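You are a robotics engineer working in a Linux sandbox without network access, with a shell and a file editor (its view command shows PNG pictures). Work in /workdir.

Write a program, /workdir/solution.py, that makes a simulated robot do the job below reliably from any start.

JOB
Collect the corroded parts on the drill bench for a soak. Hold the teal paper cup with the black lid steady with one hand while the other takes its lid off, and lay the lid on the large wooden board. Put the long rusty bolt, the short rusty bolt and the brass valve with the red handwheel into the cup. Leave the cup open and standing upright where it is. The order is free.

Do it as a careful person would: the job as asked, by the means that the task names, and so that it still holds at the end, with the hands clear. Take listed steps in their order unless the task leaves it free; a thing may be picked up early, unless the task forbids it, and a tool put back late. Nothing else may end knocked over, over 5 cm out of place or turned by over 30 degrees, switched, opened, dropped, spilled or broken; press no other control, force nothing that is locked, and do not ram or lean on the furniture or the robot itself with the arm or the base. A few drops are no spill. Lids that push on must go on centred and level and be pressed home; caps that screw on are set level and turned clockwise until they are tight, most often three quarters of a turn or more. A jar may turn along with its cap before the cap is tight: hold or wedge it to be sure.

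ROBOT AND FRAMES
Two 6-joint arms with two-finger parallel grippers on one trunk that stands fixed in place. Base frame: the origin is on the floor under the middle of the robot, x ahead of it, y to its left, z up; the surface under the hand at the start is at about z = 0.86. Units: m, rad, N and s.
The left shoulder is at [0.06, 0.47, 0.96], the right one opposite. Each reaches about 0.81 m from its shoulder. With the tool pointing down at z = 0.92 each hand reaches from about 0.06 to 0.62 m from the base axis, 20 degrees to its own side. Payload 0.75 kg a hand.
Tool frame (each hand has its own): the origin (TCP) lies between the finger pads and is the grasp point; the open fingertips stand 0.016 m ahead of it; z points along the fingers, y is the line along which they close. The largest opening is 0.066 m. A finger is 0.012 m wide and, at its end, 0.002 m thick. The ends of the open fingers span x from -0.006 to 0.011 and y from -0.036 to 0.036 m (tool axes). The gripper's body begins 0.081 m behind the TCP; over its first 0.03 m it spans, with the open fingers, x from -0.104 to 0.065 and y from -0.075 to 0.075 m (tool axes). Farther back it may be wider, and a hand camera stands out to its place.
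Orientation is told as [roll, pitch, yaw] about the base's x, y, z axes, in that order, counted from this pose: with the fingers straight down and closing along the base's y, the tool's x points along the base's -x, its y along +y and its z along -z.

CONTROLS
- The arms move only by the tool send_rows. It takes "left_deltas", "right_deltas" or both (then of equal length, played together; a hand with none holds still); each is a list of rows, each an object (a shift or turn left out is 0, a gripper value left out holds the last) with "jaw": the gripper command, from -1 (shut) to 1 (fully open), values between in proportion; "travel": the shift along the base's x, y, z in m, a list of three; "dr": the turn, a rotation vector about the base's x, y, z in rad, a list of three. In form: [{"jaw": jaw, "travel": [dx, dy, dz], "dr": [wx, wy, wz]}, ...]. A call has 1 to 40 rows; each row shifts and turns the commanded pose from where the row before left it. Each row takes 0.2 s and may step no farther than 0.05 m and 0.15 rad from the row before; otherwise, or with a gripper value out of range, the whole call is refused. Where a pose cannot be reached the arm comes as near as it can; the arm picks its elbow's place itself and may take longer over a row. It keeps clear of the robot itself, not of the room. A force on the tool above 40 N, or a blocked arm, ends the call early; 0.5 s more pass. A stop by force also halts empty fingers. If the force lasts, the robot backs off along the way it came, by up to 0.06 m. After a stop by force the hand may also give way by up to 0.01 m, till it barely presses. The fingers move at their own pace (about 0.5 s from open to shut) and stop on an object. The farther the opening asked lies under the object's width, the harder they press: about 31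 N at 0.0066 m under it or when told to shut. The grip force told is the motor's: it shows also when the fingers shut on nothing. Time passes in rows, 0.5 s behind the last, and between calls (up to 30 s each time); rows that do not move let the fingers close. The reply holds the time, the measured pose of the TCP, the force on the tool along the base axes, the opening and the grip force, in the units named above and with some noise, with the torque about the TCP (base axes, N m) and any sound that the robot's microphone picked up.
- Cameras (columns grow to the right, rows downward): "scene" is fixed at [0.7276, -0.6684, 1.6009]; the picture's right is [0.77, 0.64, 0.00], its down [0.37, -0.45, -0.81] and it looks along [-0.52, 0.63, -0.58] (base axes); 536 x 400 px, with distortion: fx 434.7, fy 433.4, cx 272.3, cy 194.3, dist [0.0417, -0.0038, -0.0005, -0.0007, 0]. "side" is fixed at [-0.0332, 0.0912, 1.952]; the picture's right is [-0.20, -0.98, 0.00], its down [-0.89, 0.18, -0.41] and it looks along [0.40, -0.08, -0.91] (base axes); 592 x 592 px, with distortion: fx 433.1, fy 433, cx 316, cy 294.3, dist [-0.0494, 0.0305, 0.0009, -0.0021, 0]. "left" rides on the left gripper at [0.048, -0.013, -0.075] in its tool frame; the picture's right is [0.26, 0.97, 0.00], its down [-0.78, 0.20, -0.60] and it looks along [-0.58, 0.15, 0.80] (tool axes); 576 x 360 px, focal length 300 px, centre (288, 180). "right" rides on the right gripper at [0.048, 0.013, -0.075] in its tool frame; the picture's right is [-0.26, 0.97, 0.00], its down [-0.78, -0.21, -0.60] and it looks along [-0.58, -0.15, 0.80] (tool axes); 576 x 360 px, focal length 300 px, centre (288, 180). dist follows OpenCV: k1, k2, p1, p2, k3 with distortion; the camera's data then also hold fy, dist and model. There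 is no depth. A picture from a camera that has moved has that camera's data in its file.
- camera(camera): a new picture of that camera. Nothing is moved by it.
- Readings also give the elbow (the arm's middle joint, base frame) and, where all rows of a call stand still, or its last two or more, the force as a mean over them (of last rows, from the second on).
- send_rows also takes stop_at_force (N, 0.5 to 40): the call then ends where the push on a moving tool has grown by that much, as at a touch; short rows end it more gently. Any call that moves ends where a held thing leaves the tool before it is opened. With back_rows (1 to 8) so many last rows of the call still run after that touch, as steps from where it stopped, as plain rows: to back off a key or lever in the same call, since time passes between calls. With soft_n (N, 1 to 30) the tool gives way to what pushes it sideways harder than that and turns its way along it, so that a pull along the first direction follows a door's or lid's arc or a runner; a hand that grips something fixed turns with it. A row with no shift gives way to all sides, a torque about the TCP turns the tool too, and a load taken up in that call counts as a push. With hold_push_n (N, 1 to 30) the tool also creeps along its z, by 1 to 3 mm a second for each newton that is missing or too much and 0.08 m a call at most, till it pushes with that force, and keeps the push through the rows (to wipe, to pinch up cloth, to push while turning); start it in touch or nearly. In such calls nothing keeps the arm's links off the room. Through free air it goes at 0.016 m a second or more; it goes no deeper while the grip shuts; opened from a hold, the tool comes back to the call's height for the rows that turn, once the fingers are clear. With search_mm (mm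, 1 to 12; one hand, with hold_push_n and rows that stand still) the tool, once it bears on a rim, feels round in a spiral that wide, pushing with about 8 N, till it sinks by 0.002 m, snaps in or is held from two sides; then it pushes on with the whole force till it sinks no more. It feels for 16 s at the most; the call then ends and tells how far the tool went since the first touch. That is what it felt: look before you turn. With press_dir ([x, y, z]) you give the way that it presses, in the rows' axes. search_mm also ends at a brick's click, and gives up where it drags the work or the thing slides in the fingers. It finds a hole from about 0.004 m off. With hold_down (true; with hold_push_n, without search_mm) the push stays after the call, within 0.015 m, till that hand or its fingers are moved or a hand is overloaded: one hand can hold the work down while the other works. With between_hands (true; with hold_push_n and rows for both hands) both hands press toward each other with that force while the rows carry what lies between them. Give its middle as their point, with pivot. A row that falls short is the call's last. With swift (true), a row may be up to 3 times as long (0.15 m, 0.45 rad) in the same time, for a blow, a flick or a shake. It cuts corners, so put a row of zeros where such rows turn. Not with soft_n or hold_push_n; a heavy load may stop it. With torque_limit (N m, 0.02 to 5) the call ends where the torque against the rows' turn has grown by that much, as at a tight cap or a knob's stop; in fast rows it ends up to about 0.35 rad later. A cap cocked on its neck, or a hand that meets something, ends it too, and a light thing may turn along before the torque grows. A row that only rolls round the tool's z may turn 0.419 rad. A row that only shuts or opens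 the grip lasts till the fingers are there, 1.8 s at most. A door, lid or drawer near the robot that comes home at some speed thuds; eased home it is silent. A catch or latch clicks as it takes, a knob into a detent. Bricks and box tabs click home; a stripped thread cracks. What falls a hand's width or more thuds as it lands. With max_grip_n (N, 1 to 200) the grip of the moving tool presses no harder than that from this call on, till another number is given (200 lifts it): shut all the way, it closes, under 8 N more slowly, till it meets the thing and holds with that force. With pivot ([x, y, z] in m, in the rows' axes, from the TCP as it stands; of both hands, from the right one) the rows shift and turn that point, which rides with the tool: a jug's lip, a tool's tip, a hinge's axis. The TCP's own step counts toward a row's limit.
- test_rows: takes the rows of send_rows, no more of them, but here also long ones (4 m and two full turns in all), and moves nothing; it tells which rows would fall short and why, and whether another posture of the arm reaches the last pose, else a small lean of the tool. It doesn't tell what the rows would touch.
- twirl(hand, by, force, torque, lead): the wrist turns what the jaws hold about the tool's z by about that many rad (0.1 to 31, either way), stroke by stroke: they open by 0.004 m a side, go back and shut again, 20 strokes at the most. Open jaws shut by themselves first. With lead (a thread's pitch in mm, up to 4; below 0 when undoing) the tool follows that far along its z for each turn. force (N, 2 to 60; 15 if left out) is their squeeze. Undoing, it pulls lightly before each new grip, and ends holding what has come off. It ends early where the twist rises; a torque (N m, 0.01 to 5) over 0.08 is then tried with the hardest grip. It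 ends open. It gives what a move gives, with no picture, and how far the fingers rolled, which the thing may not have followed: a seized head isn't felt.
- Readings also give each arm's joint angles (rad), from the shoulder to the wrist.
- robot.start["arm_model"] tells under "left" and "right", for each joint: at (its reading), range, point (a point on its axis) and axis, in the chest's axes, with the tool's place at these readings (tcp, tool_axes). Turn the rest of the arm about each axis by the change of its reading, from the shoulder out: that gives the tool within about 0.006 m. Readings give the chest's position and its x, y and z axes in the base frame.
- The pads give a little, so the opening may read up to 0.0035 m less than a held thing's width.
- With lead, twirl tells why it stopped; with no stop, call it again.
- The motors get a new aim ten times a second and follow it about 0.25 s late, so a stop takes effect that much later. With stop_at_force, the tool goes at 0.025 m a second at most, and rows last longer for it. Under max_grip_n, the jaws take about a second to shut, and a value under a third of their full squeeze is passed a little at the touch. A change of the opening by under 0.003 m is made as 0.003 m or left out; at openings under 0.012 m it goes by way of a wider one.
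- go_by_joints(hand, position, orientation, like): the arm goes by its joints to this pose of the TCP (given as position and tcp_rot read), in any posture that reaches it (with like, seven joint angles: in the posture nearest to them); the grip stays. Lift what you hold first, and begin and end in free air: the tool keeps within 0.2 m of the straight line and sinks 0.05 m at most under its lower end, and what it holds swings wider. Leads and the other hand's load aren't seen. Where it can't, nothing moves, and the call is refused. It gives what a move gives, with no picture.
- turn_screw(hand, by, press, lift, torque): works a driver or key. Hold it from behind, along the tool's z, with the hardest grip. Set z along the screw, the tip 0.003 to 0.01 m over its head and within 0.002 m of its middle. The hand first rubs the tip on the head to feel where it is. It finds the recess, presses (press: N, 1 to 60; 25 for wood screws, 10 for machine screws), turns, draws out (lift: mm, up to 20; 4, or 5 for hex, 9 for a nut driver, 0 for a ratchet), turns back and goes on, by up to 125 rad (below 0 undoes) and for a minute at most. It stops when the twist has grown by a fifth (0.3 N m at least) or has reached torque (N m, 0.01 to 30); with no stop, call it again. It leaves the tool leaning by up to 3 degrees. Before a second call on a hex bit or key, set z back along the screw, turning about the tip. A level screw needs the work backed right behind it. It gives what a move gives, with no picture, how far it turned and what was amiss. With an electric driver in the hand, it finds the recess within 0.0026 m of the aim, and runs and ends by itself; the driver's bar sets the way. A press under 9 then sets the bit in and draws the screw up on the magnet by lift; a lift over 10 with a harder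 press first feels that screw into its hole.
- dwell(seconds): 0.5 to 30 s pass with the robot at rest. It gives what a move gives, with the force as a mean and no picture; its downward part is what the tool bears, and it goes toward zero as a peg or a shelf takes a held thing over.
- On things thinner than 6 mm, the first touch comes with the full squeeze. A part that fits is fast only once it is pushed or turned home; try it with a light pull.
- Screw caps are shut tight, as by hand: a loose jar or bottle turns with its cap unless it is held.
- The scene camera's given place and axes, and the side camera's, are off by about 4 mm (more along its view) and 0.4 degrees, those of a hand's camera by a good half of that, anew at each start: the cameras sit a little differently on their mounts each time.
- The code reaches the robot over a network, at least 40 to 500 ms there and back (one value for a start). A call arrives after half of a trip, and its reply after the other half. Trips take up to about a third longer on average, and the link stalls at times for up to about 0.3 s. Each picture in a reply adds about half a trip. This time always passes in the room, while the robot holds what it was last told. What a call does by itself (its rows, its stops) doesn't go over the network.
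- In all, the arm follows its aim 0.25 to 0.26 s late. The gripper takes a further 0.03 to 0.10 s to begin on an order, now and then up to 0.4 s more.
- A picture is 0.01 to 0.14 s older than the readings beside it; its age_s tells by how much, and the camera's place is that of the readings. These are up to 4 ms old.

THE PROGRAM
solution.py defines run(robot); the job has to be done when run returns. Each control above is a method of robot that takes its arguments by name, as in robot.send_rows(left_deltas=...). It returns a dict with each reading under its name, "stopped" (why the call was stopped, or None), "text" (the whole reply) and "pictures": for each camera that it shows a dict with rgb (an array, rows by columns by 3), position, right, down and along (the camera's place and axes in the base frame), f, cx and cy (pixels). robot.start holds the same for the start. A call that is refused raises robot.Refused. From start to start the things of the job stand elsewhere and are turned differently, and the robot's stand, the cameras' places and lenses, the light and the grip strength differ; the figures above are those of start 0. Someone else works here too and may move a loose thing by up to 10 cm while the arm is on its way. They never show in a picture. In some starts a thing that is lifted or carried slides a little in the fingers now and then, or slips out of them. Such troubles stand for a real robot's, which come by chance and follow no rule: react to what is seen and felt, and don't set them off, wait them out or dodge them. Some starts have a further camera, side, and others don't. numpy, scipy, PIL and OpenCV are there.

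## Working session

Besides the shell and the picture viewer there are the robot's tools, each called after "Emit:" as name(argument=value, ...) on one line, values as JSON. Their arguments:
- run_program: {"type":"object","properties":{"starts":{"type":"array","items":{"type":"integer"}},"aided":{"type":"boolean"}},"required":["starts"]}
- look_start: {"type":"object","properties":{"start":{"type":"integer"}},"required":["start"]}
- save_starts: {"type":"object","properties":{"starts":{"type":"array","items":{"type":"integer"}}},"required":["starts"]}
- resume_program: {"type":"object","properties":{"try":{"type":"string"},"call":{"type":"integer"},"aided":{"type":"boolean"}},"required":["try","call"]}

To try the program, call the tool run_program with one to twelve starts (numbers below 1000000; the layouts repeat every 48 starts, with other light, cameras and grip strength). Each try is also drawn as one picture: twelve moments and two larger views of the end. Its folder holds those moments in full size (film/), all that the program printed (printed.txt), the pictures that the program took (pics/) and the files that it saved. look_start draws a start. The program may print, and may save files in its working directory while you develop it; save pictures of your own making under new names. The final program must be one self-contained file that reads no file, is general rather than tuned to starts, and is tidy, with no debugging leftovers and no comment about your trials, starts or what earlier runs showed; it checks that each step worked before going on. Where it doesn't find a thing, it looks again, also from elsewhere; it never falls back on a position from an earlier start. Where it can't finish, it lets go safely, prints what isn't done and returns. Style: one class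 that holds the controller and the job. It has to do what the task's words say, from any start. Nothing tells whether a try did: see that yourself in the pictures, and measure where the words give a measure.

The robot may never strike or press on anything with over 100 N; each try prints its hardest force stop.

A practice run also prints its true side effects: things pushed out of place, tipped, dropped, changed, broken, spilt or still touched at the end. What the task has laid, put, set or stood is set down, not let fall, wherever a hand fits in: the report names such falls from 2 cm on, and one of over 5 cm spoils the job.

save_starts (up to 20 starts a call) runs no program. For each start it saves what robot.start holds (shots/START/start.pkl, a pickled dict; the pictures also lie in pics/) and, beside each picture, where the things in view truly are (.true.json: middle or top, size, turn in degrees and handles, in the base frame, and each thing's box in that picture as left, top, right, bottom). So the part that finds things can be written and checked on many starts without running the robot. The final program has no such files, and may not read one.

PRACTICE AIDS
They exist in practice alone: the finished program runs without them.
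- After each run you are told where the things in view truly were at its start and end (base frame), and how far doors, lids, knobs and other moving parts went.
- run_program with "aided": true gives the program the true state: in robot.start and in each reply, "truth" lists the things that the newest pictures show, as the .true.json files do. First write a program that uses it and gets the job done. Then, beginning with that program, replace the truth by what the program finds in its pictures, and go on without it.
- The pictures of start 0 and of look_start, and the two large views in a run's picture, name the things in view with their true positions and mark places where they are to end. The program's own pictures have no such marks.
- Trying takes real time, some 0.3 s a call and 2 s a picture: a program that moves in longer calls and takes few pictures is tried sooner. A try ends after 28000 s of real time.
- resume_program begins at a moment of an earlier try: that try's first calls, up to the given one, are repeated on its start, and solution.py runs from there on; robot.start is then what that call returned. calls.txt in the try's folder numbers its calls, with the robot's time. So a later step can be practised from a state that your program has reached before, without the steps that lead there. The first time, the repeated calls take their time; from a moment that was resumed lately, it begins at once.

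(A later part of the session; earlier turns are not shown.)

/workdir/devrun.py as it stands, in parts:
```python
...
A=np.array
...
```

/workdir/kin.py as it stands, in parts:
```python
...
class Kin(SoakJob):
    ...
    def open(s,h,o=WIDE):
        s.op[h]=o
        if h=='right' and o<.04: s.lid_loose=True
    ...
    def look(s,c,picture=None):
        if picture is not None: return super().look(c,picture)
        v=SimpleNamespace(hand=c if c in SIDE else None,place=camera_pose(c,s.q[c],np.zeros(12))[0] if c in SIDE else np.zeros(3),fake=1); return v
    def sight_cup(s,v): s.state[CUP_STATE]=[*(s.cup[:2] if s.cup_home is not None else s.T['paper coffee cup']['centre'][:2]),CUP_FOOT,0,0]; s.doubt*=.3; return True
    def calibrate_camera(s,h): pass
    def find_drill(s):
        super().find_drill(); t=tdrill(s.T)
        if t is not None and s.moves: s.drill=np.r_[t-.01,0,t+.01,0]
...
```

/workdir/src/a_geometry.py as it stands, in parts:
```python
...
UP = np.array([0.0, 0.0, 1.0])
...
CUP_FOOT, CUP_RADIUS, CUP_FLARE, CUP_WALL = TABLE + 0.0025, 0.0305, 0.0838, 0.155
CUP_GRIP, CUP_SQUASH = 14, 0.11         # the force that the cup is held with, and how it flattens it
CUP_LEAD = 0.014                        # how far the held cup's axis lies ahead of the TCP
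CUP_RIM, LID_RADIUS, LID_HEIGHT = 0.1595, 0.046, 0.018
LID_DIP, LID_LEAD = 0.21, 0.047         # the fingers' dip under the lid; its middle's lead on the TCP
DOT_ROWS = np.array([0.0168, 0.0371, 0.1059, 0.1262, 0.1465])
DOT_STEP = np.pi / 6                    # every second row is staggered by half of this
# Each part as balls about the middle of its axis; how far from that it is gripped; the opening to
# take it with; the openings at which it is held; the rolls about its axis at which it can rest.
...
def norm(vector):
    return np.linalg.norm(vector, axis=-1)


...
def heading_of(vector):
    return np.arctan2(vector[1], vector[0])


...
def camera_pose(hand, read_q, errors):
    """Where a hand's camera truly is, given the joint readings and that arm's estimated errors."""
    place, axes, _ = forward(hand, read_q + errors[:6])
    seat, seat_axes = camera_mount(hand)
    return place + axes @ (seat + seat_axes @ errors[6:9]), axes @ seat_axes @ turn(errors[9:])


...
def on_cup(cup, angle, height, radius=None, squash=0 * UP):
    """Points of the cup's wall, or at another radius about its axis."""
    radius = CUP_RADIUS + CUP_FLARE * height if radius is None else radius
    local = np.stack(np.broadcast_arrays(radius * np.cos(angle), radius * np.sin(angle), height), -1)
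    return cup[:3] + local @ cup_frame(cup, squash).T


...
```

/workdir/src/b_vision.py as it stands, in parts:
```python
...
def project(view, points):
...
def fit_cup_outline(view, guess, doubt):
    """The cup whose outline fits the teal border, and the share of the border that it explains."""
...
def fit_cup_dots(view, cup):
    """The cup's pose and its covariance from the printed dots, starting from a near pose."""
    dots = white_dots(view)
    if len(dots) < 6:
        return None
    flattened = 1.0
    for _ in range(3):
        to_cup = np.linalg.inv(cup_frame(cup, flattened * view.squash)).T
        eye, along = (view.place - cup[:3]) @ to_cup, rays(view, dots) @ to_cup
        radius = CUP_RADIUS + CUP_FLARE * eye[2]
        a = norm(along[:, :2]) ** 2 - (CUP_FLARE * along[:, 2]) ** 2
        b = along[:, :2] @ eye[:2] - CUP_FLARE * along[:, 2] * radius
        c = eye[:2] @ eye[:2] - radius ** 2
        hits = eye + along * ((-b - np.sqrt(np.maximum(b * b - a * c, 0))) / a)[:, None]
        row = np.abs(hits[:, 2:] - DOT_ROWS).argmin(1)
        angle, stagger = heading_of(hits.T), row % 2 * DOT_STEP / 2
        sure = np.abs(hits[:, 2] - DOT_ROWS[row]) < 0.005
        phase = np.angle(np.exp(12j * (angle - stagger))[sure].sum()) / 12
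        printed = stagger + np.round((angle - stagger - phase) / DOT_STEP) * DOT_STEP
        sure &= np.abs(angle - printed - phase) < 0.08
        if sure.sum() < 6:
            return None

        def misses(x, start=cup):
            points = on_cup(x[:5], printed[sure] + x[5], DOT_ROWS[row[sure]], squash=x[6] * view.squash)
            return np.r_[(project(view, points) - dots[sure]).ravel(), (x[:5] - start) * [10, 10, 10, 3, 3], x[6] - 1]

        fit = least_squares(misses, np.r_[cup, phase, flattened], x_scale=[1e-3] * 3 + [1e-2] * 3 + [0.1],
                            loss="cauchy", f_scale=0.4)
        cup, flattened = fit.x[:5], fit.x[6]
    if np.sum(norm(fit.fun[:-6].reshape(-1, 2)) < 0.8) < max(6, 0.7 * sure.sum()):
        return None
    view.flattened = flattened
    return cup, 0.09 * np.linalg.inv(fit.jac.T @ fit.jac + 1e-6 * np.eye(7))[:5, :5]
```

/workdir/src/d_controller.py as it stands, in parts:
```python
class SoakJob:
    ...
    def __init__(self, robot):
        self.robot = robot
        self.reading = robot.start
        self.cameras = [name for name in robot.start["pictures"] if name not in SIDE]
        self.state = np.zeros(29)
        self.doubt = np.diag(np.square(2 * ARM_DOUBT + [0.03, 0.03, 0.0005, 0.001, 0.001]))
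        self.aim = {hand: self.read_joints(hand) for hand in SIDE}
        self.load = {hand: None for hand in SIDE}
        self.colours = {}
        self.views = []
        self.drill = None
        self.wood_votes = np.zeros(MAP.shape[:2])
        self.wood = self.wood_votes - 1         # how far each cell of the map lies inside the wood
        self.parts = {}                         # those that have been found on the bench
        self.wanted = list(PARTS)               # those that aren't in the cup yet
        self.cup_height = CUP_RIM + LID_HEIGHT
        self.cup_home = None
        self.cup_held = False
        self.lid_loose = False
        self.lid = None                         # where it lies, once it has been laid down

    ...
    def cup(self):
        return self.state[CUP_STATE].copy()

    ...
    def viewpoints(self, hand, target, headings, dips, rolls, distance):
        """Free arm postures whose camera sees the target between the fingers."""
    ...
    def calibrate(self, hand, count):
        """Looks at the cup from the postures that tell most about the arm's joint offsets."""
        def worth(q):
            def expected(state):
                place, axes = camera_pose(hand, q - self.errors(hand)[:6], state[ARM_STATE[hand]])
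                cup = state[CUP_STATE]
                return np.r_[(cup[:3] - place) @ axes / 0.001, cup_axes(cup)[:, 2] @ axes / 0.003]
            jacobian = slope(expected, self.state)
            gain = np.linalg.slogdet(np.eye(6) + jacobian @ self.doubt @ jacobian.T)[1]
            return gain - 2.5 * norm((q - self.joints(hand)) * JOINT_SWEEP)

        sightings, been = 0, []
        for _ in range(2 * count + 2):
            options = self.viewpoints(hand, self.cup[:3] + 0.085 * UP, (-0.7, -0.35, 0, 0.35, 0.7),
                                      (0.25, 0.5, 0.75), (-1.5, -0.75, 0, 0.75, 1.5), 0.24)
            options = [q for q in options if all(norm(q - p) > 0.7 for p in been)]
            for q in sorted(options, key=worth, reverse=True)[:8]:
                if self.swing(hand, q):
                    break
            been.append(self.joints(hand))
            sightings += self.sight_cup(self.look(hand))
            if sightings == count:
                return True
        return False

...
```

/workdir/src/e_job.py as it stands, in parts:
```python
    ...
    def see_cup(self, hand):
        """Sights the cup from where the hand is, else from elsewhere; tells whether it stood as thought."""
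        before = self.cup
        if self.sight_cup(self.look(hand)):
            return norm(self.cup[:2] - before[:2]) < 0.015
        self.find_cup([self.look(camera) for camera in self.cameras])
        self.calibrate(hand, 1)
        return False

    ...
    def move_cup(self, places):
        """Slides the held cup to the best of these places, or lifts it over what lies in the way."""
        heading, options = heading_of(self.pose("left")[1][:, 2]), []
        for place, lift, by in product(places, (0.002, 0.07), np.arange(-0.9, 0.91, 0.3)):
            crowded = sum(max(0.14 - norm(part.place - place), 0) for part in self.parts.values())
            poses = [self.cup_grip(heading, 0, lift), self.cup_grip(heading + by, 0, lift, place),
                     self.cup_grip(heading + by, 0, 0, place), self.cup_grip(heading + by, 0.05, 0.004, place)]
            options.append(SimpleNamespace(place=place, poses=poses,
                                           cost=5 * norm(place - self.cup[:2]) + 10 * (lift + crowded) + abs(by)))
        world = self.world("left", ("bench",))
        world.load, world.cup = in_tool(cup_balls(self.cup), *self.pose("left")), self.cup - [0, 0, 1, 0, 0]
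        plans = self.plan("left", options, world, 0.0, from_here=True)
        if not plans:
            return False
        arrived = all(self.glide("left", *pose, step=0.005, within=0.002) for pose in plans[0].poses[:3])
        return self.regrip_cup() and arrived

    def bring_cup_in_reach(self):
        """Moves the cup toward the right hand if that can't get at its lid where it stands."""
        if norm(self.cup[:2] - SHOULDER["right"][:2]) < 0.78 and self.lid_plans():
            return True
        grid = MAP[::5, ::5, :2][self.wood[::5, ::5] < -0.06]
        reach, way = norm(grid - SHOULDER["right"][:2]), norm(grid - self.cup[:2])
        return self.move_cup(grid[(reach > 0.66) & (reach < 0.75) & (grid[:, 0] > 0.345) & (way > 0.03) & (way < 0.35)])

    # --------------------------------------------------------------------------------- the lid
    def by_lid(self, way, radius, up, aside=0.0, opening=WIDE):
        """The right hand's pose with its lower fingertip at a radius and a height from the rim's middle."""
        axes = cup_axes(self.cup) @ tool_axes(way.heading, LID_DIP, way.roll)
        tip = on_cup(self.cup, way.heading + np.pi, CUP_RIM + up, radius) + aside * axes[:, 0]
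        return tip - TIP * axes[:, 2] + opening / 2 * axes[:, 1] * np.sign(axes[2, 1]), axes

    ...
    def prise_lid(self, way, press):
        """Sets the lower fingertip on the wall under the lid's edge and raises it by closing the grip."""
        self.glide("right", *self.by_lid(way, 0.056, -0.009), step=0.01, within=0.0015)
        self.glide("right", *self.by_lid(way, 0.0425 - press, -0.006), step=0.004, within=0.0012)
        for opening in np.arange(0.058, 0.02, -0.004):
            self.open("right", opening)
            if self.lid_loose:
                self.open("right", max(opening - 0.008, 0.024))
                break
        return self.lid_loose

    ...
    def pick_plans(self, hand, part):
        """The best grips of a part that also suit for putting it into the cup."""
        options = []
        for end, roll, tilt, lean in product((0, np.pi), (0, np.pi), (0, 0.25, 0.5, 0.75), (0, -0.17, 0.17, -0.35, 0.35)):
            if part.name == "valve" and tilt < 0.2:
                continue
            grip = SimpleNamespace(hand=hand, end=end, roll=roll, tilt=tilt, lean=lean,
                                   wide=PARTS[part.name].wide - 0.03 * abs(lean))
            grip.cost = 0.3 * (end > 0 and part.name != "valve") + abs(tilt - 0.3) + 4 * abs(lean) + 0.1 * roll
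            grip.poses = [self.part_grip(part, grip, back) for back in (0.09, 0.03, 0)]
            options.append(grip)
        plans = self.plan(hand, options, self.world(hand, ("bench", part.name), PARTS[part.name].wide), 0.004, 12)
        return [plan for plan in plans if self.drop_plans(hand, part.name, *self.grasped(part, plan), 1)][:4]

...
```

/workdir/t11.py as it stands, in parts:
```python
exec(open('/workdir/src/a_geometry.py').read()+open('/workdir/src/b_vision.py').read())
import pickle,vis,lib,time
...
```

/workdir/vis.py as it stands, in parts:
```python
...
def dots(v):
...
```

```bash
cd /workdir && python3 - <<'E'
import re
def sub(f,a,b,n=1):
    s=open(f).read(); assert s.count(a)>=1,(f,a); open(f,'w').write(s.replace(a,b))
sub('src/a_geometry.py','''DOT_ROWS = np.array([0.0168, 0.0371, 0.1059, 0.1262, 0.1465])
DOT_STEP = np.pi / 6                    # every second row is staggered by half of this
''','''# The printed dots: five rows of twelve, every second row staggered, with a wider gap at the seam.
DOT_ROWS, DOT_RADIUS, DOT_FLARE = np.array([0.0168, 0.0371, 0.1059, 0.1262, 0.1465]), 0.03145, 0.0864
DOT_ANGLES = 0.5066 * (np.arange(12) + np.arange(5)[:, None] % 2 / 2)
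''')
sub('src/a_geometry.py','CUP_LEAD = 0.014 ','CUP_LEAD = 0.015 ')
s=open('src/b_vision.py').read()
i=s.index('        radius = CUP_RADIUS + CUP_FLARE * eye[2]\n        a = norm'); k=s.index('        fit = least_squares(misses')
s=s[:i]+'''        radius = DOT_RADIUS + DOT_FLARE * eye[2]
        a = norm(along[:, :2]) ** 2 - (DOT_FLARE * along[:, 2]) ** 2
        b = along[:, :2] @ eye[:2] - DOT_FLARE * along[:, 2] * radius
        c = eye[:2] @ eye[:2] - radius ** 2
        hits = eye + along * ((-b - np.sqrt(np.maximum(b * b - a * c, 0))) / a)[:, None]
        row = np.abs(hits[:, 2:] - DOT_ROWS).argmin(1)
        sure = np.abs(hits[:, 2] - DOT_ROWS[row]) < 0.005
        phases = np.arange(0, 2 * np.pi, 0.02)
        match = np.exp(200 * (np.cos(heading_of(hits.T)[:, None] - DOT_ANGLES[row] - phases[:, None, None]) - 1))
        best = (match.max(2) @ sure).argmax()
        sure &= match[best].max(1) > 0.5
        if sure.sum() < 6:
            return None
        phase, angle, height = phases[best], DOT_ANGLES[row, match[best].argmax(1)][sure], DOT_ROWS[row[sure]]

        def misses(x, start=cup):
            points = on_cup(x[:5], angle + x[5], height, DOT_RADIUS + DOT_FLARE * height, x[6] * view.squash)
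            return np.r_[(project(view, points) - dots[sure]).ravel(), (x[:5] - start) * [10, 10, 10, 3, 3], x[6] - 1]

'''+s[k:]
open('src/b_vision.py','w').write(s)
sub('src/d_controller.py','''            options = self.viewpoints(hand, self.cup[:3] + 0.085 * UP, (-0.7, -0.35, 0, 0.35, 0.7),
                                      (0.25, 0.5, 0.75), (-1.5, -0.75, 0, 0.75, 1.5), 0.24)
            options = [q for q in options if all(norm(q - p) > 0.7 for p in been)]
''','''            options = []
            for distance in (0.24, 0.32, 0.4):
                if len(options) < 5:
                    options += [q for q in self.viewpoints(hand, self.cup[:3] + 0.085 * UP, (-0.7, -0.35, 0, 0.35, 0.7),
                                                           (0.25, 0.5, 0.75), (-1.5, -0.75, 0, 0.75, 1.5), distance)
                                if all(norm(q - p) > 0.7 for p in been)]
''')
sub('src/e_job.py','''        before = self.cup
        if self.sight_cup(self.look(hand)):
            return norm(self.cup[:2] - before[:2]) < 0.015
''','''        before, view = self.cup, self.look(hand)
        if self.sight_cup(view):
            return norm(self.cup[:2] - before[:2]) < 0.015
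        rough, share = fit_cup_outline(view, before, [0.03, 0.03, 0.003, 0.01, 0.01])
        if share > 0.6 and norm(rough[:2] - before[:2]) < 0.005:
            return True
''')
sub('src/e_job.py','''        return self.move_cup(grid[(reach > 0.66) & (reach < 0.75) & (grid[:, 0] > 0.345) & (way > 0.03) & (way < 0.35)])
''','''        places = grid[(reach > 0.66) & (reach < 0.75) & (grid[:, 0] > 0.345) & (way > 0.03) & (way < 0.35)]
        return self.move_cup(places) and self.calibrate("right", 2)
''')
sub('src/e_job.py','self.by_lid(way, 0.056, -0.009)','self.by_lid(way, 0.057, -0.009)')
sub('src/e_job.py','0.0425 - press','0.0437 - press')
sub('kin.py','''    def sight_cup(s,v): s.state''','''    def sight_cup(s,v):
        c=A(s.cup[:2] if s.cup_home is not None else s.T['paper coffee cup']['centre'][:2]); p,R=camera_pose(v.hand,s.q[v.hand],np.zeros(12)); l=(np.r_[c,.94]-p)@R
        if not(0<l[2]<.5 and abs(l[0])<.8*l[2] and abs(l[1])<.7*l[2]): s.log.append('BLIND-'+v.hand[0]); return False
        s.state''')
E
python3 t27.py 035_start1 035_start1/prep 3 9 29 55 62 83 85 95 | cut -c1-200; grep -n "GENERAL\|def " t16.py | head -5; timeout 550 python3 kin.py 17 10 26 2>&1 | cut -c1-330
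```

```text
3 [-82.  -7. 106.  28.  95. -41.] cup [ 0.3027  0.2077  0.8626 -0.0003 -0.001 ] rough [ 0.3045  0.2082  0.862  -0.0152  0.0002] 0.9390862944162437 15 
  fit (array([ 0.3036,  0.2082,  0.8623, -0.0036, -0.0008]), array([0.0002, 0.0002, 0.0003, 0.0022, 0.0011])) direct [ 0.3036  0.2082  0.8623 -0.0036 -0.0008]
9 [  4.  -4. 126. -42.  94.  79.] cup [ 0.3027  0.2077  0.8626 -0.0003 -0.001 ] rough [ 0.3034  0.2058  0.863  -0.0077 -0.0074] 0.880184331797235 18 
  fit (array([ 0.3031,  0.2065,  0.8634,  0.0017, -0.0074]), array([0.0002, 0.0002, 0.0002, 0.001 , 0.0033])) direct [ 0.3031  0.2065  0.8634  0.0017 -0.0074]
29 [ 89.  26.  84. -56.  33. 127.] cup [ 0.3027  0.2077  0.8626 -0.0003 -0.001 ] rough [ 0.3028  0.2084  0.8639 -0.02   -0.0101] 0.9760765550239234 17 
  fit (array([0.3035, 0.2086, 0.8628, 0.0003, 0.0007]), array([0.0002, 0.0002, 0.0002, 0.004 , 0.0022])) direct [0.3035 0.2086 0.8628 0.0003 0.0007]
55 [-100.  -13.  155.   84.   64. -134.] cup [ 0.3027  0.2077  0.8626 -0.0003 -0.001 ] rough [ 0.3051  0.2075  0.8627 -0.0445  0.0148] 0.9227799227799228 19 
  fit (array([ 0.3048,  0.2077,  0.8632, -0.003 ,  0.0028]), array([0.0003, 0.0001, 0.0001, 0.0029, 0.001 ])) direct [ 0.3048  0.2077  0.8632 -0.003   0.0028]
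62 [-100.  -13.  155.   85.   64. -135.] cup [ 0.3027  0.2077  0.8626 -0.0003 -0.001 ] rough [ 0.3053  0.2079  0.8626 -0.0463  0.0151] 0.916 19 
  fit (array([ 0.305 ,  0.2081,  0.8633, -0.0036,  0.0028]), array([0.0003, 0.0001, 0.0001, 0.0028, 0.001 ])) direct [ 0.305   0.2081  0.8633 -0.0036  0.0028]
83 [-100.  -13.  155.   84.   64. -134.] cup [ 0.3027  0.2077  0.8626 -0.0003 -0.001 ] rough [ 0.3054  0.2077  0.8626 -0.0485  0.0164] 0.9246031746031746 18 
  fit (array([ 0.305 ,  0.2079,  0.8633, -0.0028,  0.0028]), array([0.0003, 0.0001, 0.0001, 0.0029, 0.001 ])) direct [ 0.305   0.2079  0.8633 -0.0028  0.0028]
85 [ -90.    2.  156.  102.   58. -152.] cup [ 0.3027  0.2077  0.8626 -0.0003 -0.001 ] rough [ 0.3009  0.2089  0.8647 -0.0215  0.0068] 0.9629629629629629 11 
  fit (array([ 0.3047,  0.2081,  0.8635, -0.002 ,  0.0023]), array([0.0003, 0.0001, 0.0001, 0.0037, 0.0013])) direct [ 0.3047  0.2081  0.8635 -0.002   0.0023]
95 [ -90.    1.  156.  102.   58. -152.] cup [ 0.3027  0.2077  0.8626 -0.0003 -0.001 ] rough [ 0.3011  0.2092  0.8648 -0.0303  0.0066] 0.9661016949152542 11 
  fit (array([ 0.3045,  0.2083,  0.8634, -0.0024,  0.0023]), array([0.0004, 0.0001, 0.0001, 0.0037, 0.0013])) direct [ 0.3045  0.2083  0.8634 -0.0024  0.0023]
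3:def tdrill(T):
The job is done.
17 t19 d14.2 w0.078 [] h-1 moveTrue[-0.04 -0.18] t90 rel l:r0.5E s:r0.2 v:r0.2 h-38 moveTrue[0.04 0.18] rel
The job is done.
10 t18 d11.1 w0.076 [] h-27 moveTrue[ 0.01 -0.16] t75 l:r0.2L s:r0.2E v:r0.2 h-27 moveTrue[-0.01  0.16] rel
The job is done.
26 t17 d12.1 w0.080 [] h-2 moveTrue[-0.03 -0.11] t87 l:r0.2E s:r0.2 v:r0.2 h-2 moveTrue[0.03 0.11] rel
```

```bash
cd /workdir && python3 - <<'E'
def sub(f,a,b,n=1):
    s=open(f).read(); assert s.count(a)>=1,(f,a); open(f,'w').write(s.replace(a,b))
sub('src/e_job.py','''            options.append(SimpleNamespace(place=place, poses=poses,
                                           cost=5 * norm(place - self.cup[:2]) + 10 * (lift + crowded) + abs(by)))''','''            cost = 5 * norm(place - self.cup[:2]) + 10 * (lift + crowded) + 2 * abs(self.cup_turn + by)
            options.append(SimpleNamespace(by=by, poses=poses, cost=cost))''')
sub('src/e_job.py','''        arrived = all(''','''        self.cup_turn += plans[0].by
        arrived = all(''')
sub('src/d_controller.py','''        self.cup_home = None
''','''        self.cup_home = None
        self.cup_turn = 0.0                     # by how much the cup has been turned since
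''')
E
cat solution.py
```

```text
import sys; sys.path.insert(0,'/workdir')
import devrun
def run(robot): devrun.main(robot)
```

Emit:
run_program(starts=[1,17], aided=true)

```text
start 1: the program ran to its end; ended at 312 s after 204 calls; force stops 0; side effects: none; picture: runs/036_start1/film.png
truly, at the start (base frame, m): paper coffee cup middle [0.295, 0.209, 0.941], turned 81.0 degrees; long rusty bolt middle [0.34, 0.093, 0.868], turned -160.0 degrees; short rusty bolt middle [0.398, -0.1, 0.868], turned 41.0 degrees; tarnished brass valve middle [0.276, -0.214, 0.888], turned 158.0 degrees; cup lid middle [0.295, 0.209, 1.032], turned 81.0 degrees; pine block middle [0.5, -0.326, 0.875], turned 0.0 degrees
truly, at the end (base frame, m): paper coffee cup middle [0.297, 0.206, 0.941], turned 81.0 degrees; long rusty bolt middle [0.276, 0.217, 0.921], turned -177.0 degrees; tarnished brass valve middle [0.302, 0.204, 0.994], turned -7.0 degrees; drill vise screw middle [0.403, 0.705, 1.07], turned to -0.0 degrees (shut 0.0, open 2520.0); drill press switch middle [0.47, 0.705, 1.331], turned to -0.0 degrees (shut 0.0, open 50.0); drill vise jaw middle [0.48, 0.705, 1.069], slid to -0.0 (shut 0.0, open 0.028); drill press chuck middle [0.535, 0.705, 1.212], turned to 0.0 degrees (shut 0.0, open 360.0); drill press feed lever middle [0.57, 0.619, 1.33], turned to -0.0 degrees (shut 0.0, open 160.0); drill press quill middle [0.535, 0.705, 1.303], slid to -0.0 (shut 0.0, open 0.07); drill press table middle [0.54, 0.705, 1.041], slid to 0.06 (shut 0.0, open 0.08)
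truly, parts that move: spring clamp handle turns from -28 (shut) to 14 (open) degrees: -0.2 at the start, -0.2 to -0.2 on the way, -0.2 at the end; spring clamp handle turns from -28 (shut) to 14 (open) degrees: -0.2 at the start, -0.2 to -0.2 on the way, -0.2 at the end; drill vise screw turns from 0 (shut) to 2520 (open) degrees: -0 at the start, -0 to -0 on the way, -0 at the end; drill vise jaw slides from 0 (shut) to 28 (open) mm: -0 at the start, -0 to -0 on the way, -0 at the end; drill press table slides from 0 (shut) to 80 (open) mm: 60 at the start, 60 to 60 on the way, 60 at the end; drill press chuck turns from 0 (shut) to 360 (open) degrees: 0 at the start, 0 to 0 on the way, 0 at the end; drill press switch turns from 0 (shut) to 50 (open) degrees: -0 at the start, -0 to -0 on the way, -0 at the end; drill press quill slides from 0 (shut) to 70 (open) mm: -0 at the start, -0 to -0 on the way, -0 at the end
Not done, or not seen to be: laying the lid on the board

start 17: the program ran to its end; ended at 721 s after 566 calls; force stops 8, the hardest at 40 N; side effects: none; picture: runs/036_start17/film.png
truly, at the start (base frame, m): paper coffee cup middle [0.519, 0.32, 0.941], turned 136.0 degrees; long rusty bolt middle [0.301, 0.17, 0.868], turned -130.0 degrees; short rusty bolt middle [0.278, -0.057, 0.868], turned -37.0 degrees; tarnished brass valve middle [0.411, -0.089, 0.888], turned -140.0 degrees; drill vise screw middle [0.403, 0.505, 1.07], turned to -0.0 degrees (shut 0.0, open 2520.0); cup lid middle [0.519, 0.32, 1.032], turned 136.0 degrees; drill press switch middle [0.47, 0.505, 1.331], turned to -0.0 degrees (shut 0.0, open 50.0); drill vise jaw middle [0.48, 0.505, 1.069], slid to -0.0 (shut 0.0, open 0.028);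 drill press chuck middle [0.535, 0.505, 1.212], turned to 0.0 degrees (shut 0.0, open 360.0); drill press feed lever middle [0.57, 0.419, 1.33], turned to -0.0 degrees (shut 0.0, open 160.0); drill press quill middle [0.535, 0.505, 1.303], slid to -0.0 (shut 0.0, open 0.07); drill press table middle [0.54, 0.505, 1.041], slid to 0.06 (shut 0.0, open 0.08); table crank middle [0.67, 0.433, 1.068], turned to -0.0 degrees (shut -2160.0, open 720.0)
truly, at the end (base frame, m): paper coffee cup middle [0.519, 0.321, 0.941], turned 160.0 degrees; long rusty bolt middle [0.536, 0.328, 0.92], turned 87.0 degrees; short rusty bolt middle [0.278, -0.057, 0.868], turned -37.0 degrees; tarnished brass valve middle [0.519, 0.324, 0.911], turned 96.0 degrees; drill vise screw middle [0.403, 0.505, 1.07], turned to -0.0 degrees (shut 0.0, open 2520.0); drill press switch middle [0.47, 0.505, 1.331], turned to -0.0 degrees (shut 0.0, open 50.0); drill vise jaw middle [0.48, 0.505, 1.069], slid to -0.0 (shut 0.0, open 0.028); drill press chuck middle [0.535, 0.505, 1.212], turned to 0.0 degrees (shut 0.0, open 360.0); drill press quill middle [0.535, 0.505, 1.303], slid to -0.0 (shut 0.0, open 0.07); drill press table middle [0.54, 0.505, 1.041], slid to 0.06 (shut 0.0, open 0.08); drill press feed lever middle [0.57, 0.419, 1.33], turned to -0.0 degrees (shut 0.0, open 160.0)
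truly, parts that move: drill vise screw turns from 0 (shut) to 2520 (open) degrees: -0 at the start, -0 to -0 on the way, -0 at the end; drill press switch turns from 0 (shut) to 50 (open) degrees: -0 at the start, -0 to -0 on the way, -0 at the end; drill vise jaw slides from 0 (shut) to 28 (open) mm: -0 at the start, -0 to -0 on the way, -0 at the end; drill press chuck turns from 0 (shut) to 360 (open) degrees: 0 at the start, 0 to 0 on the way, 0 at the end; drill press feed lever turns from 0 (shut) to 160 (open) degrees: -0 at the start, -0 to -0 on the way, -0 at the end; drill press quill slides from 0 (shut) to 70 (open) mm: -0 at the start, -0 to -0 on the way, -0 at the end; drill press table slides from 0 (shut) to 80 (open) mm: 60 at the start, 60 to 60 on the way, 60 at the end; table crank turns from -2160 (shut) to 720 (open) degrees: -0 at the start, -0 to -0 on the way, -0 at the end
Not done, or not seen to be: putting the long bolt into the cup
```

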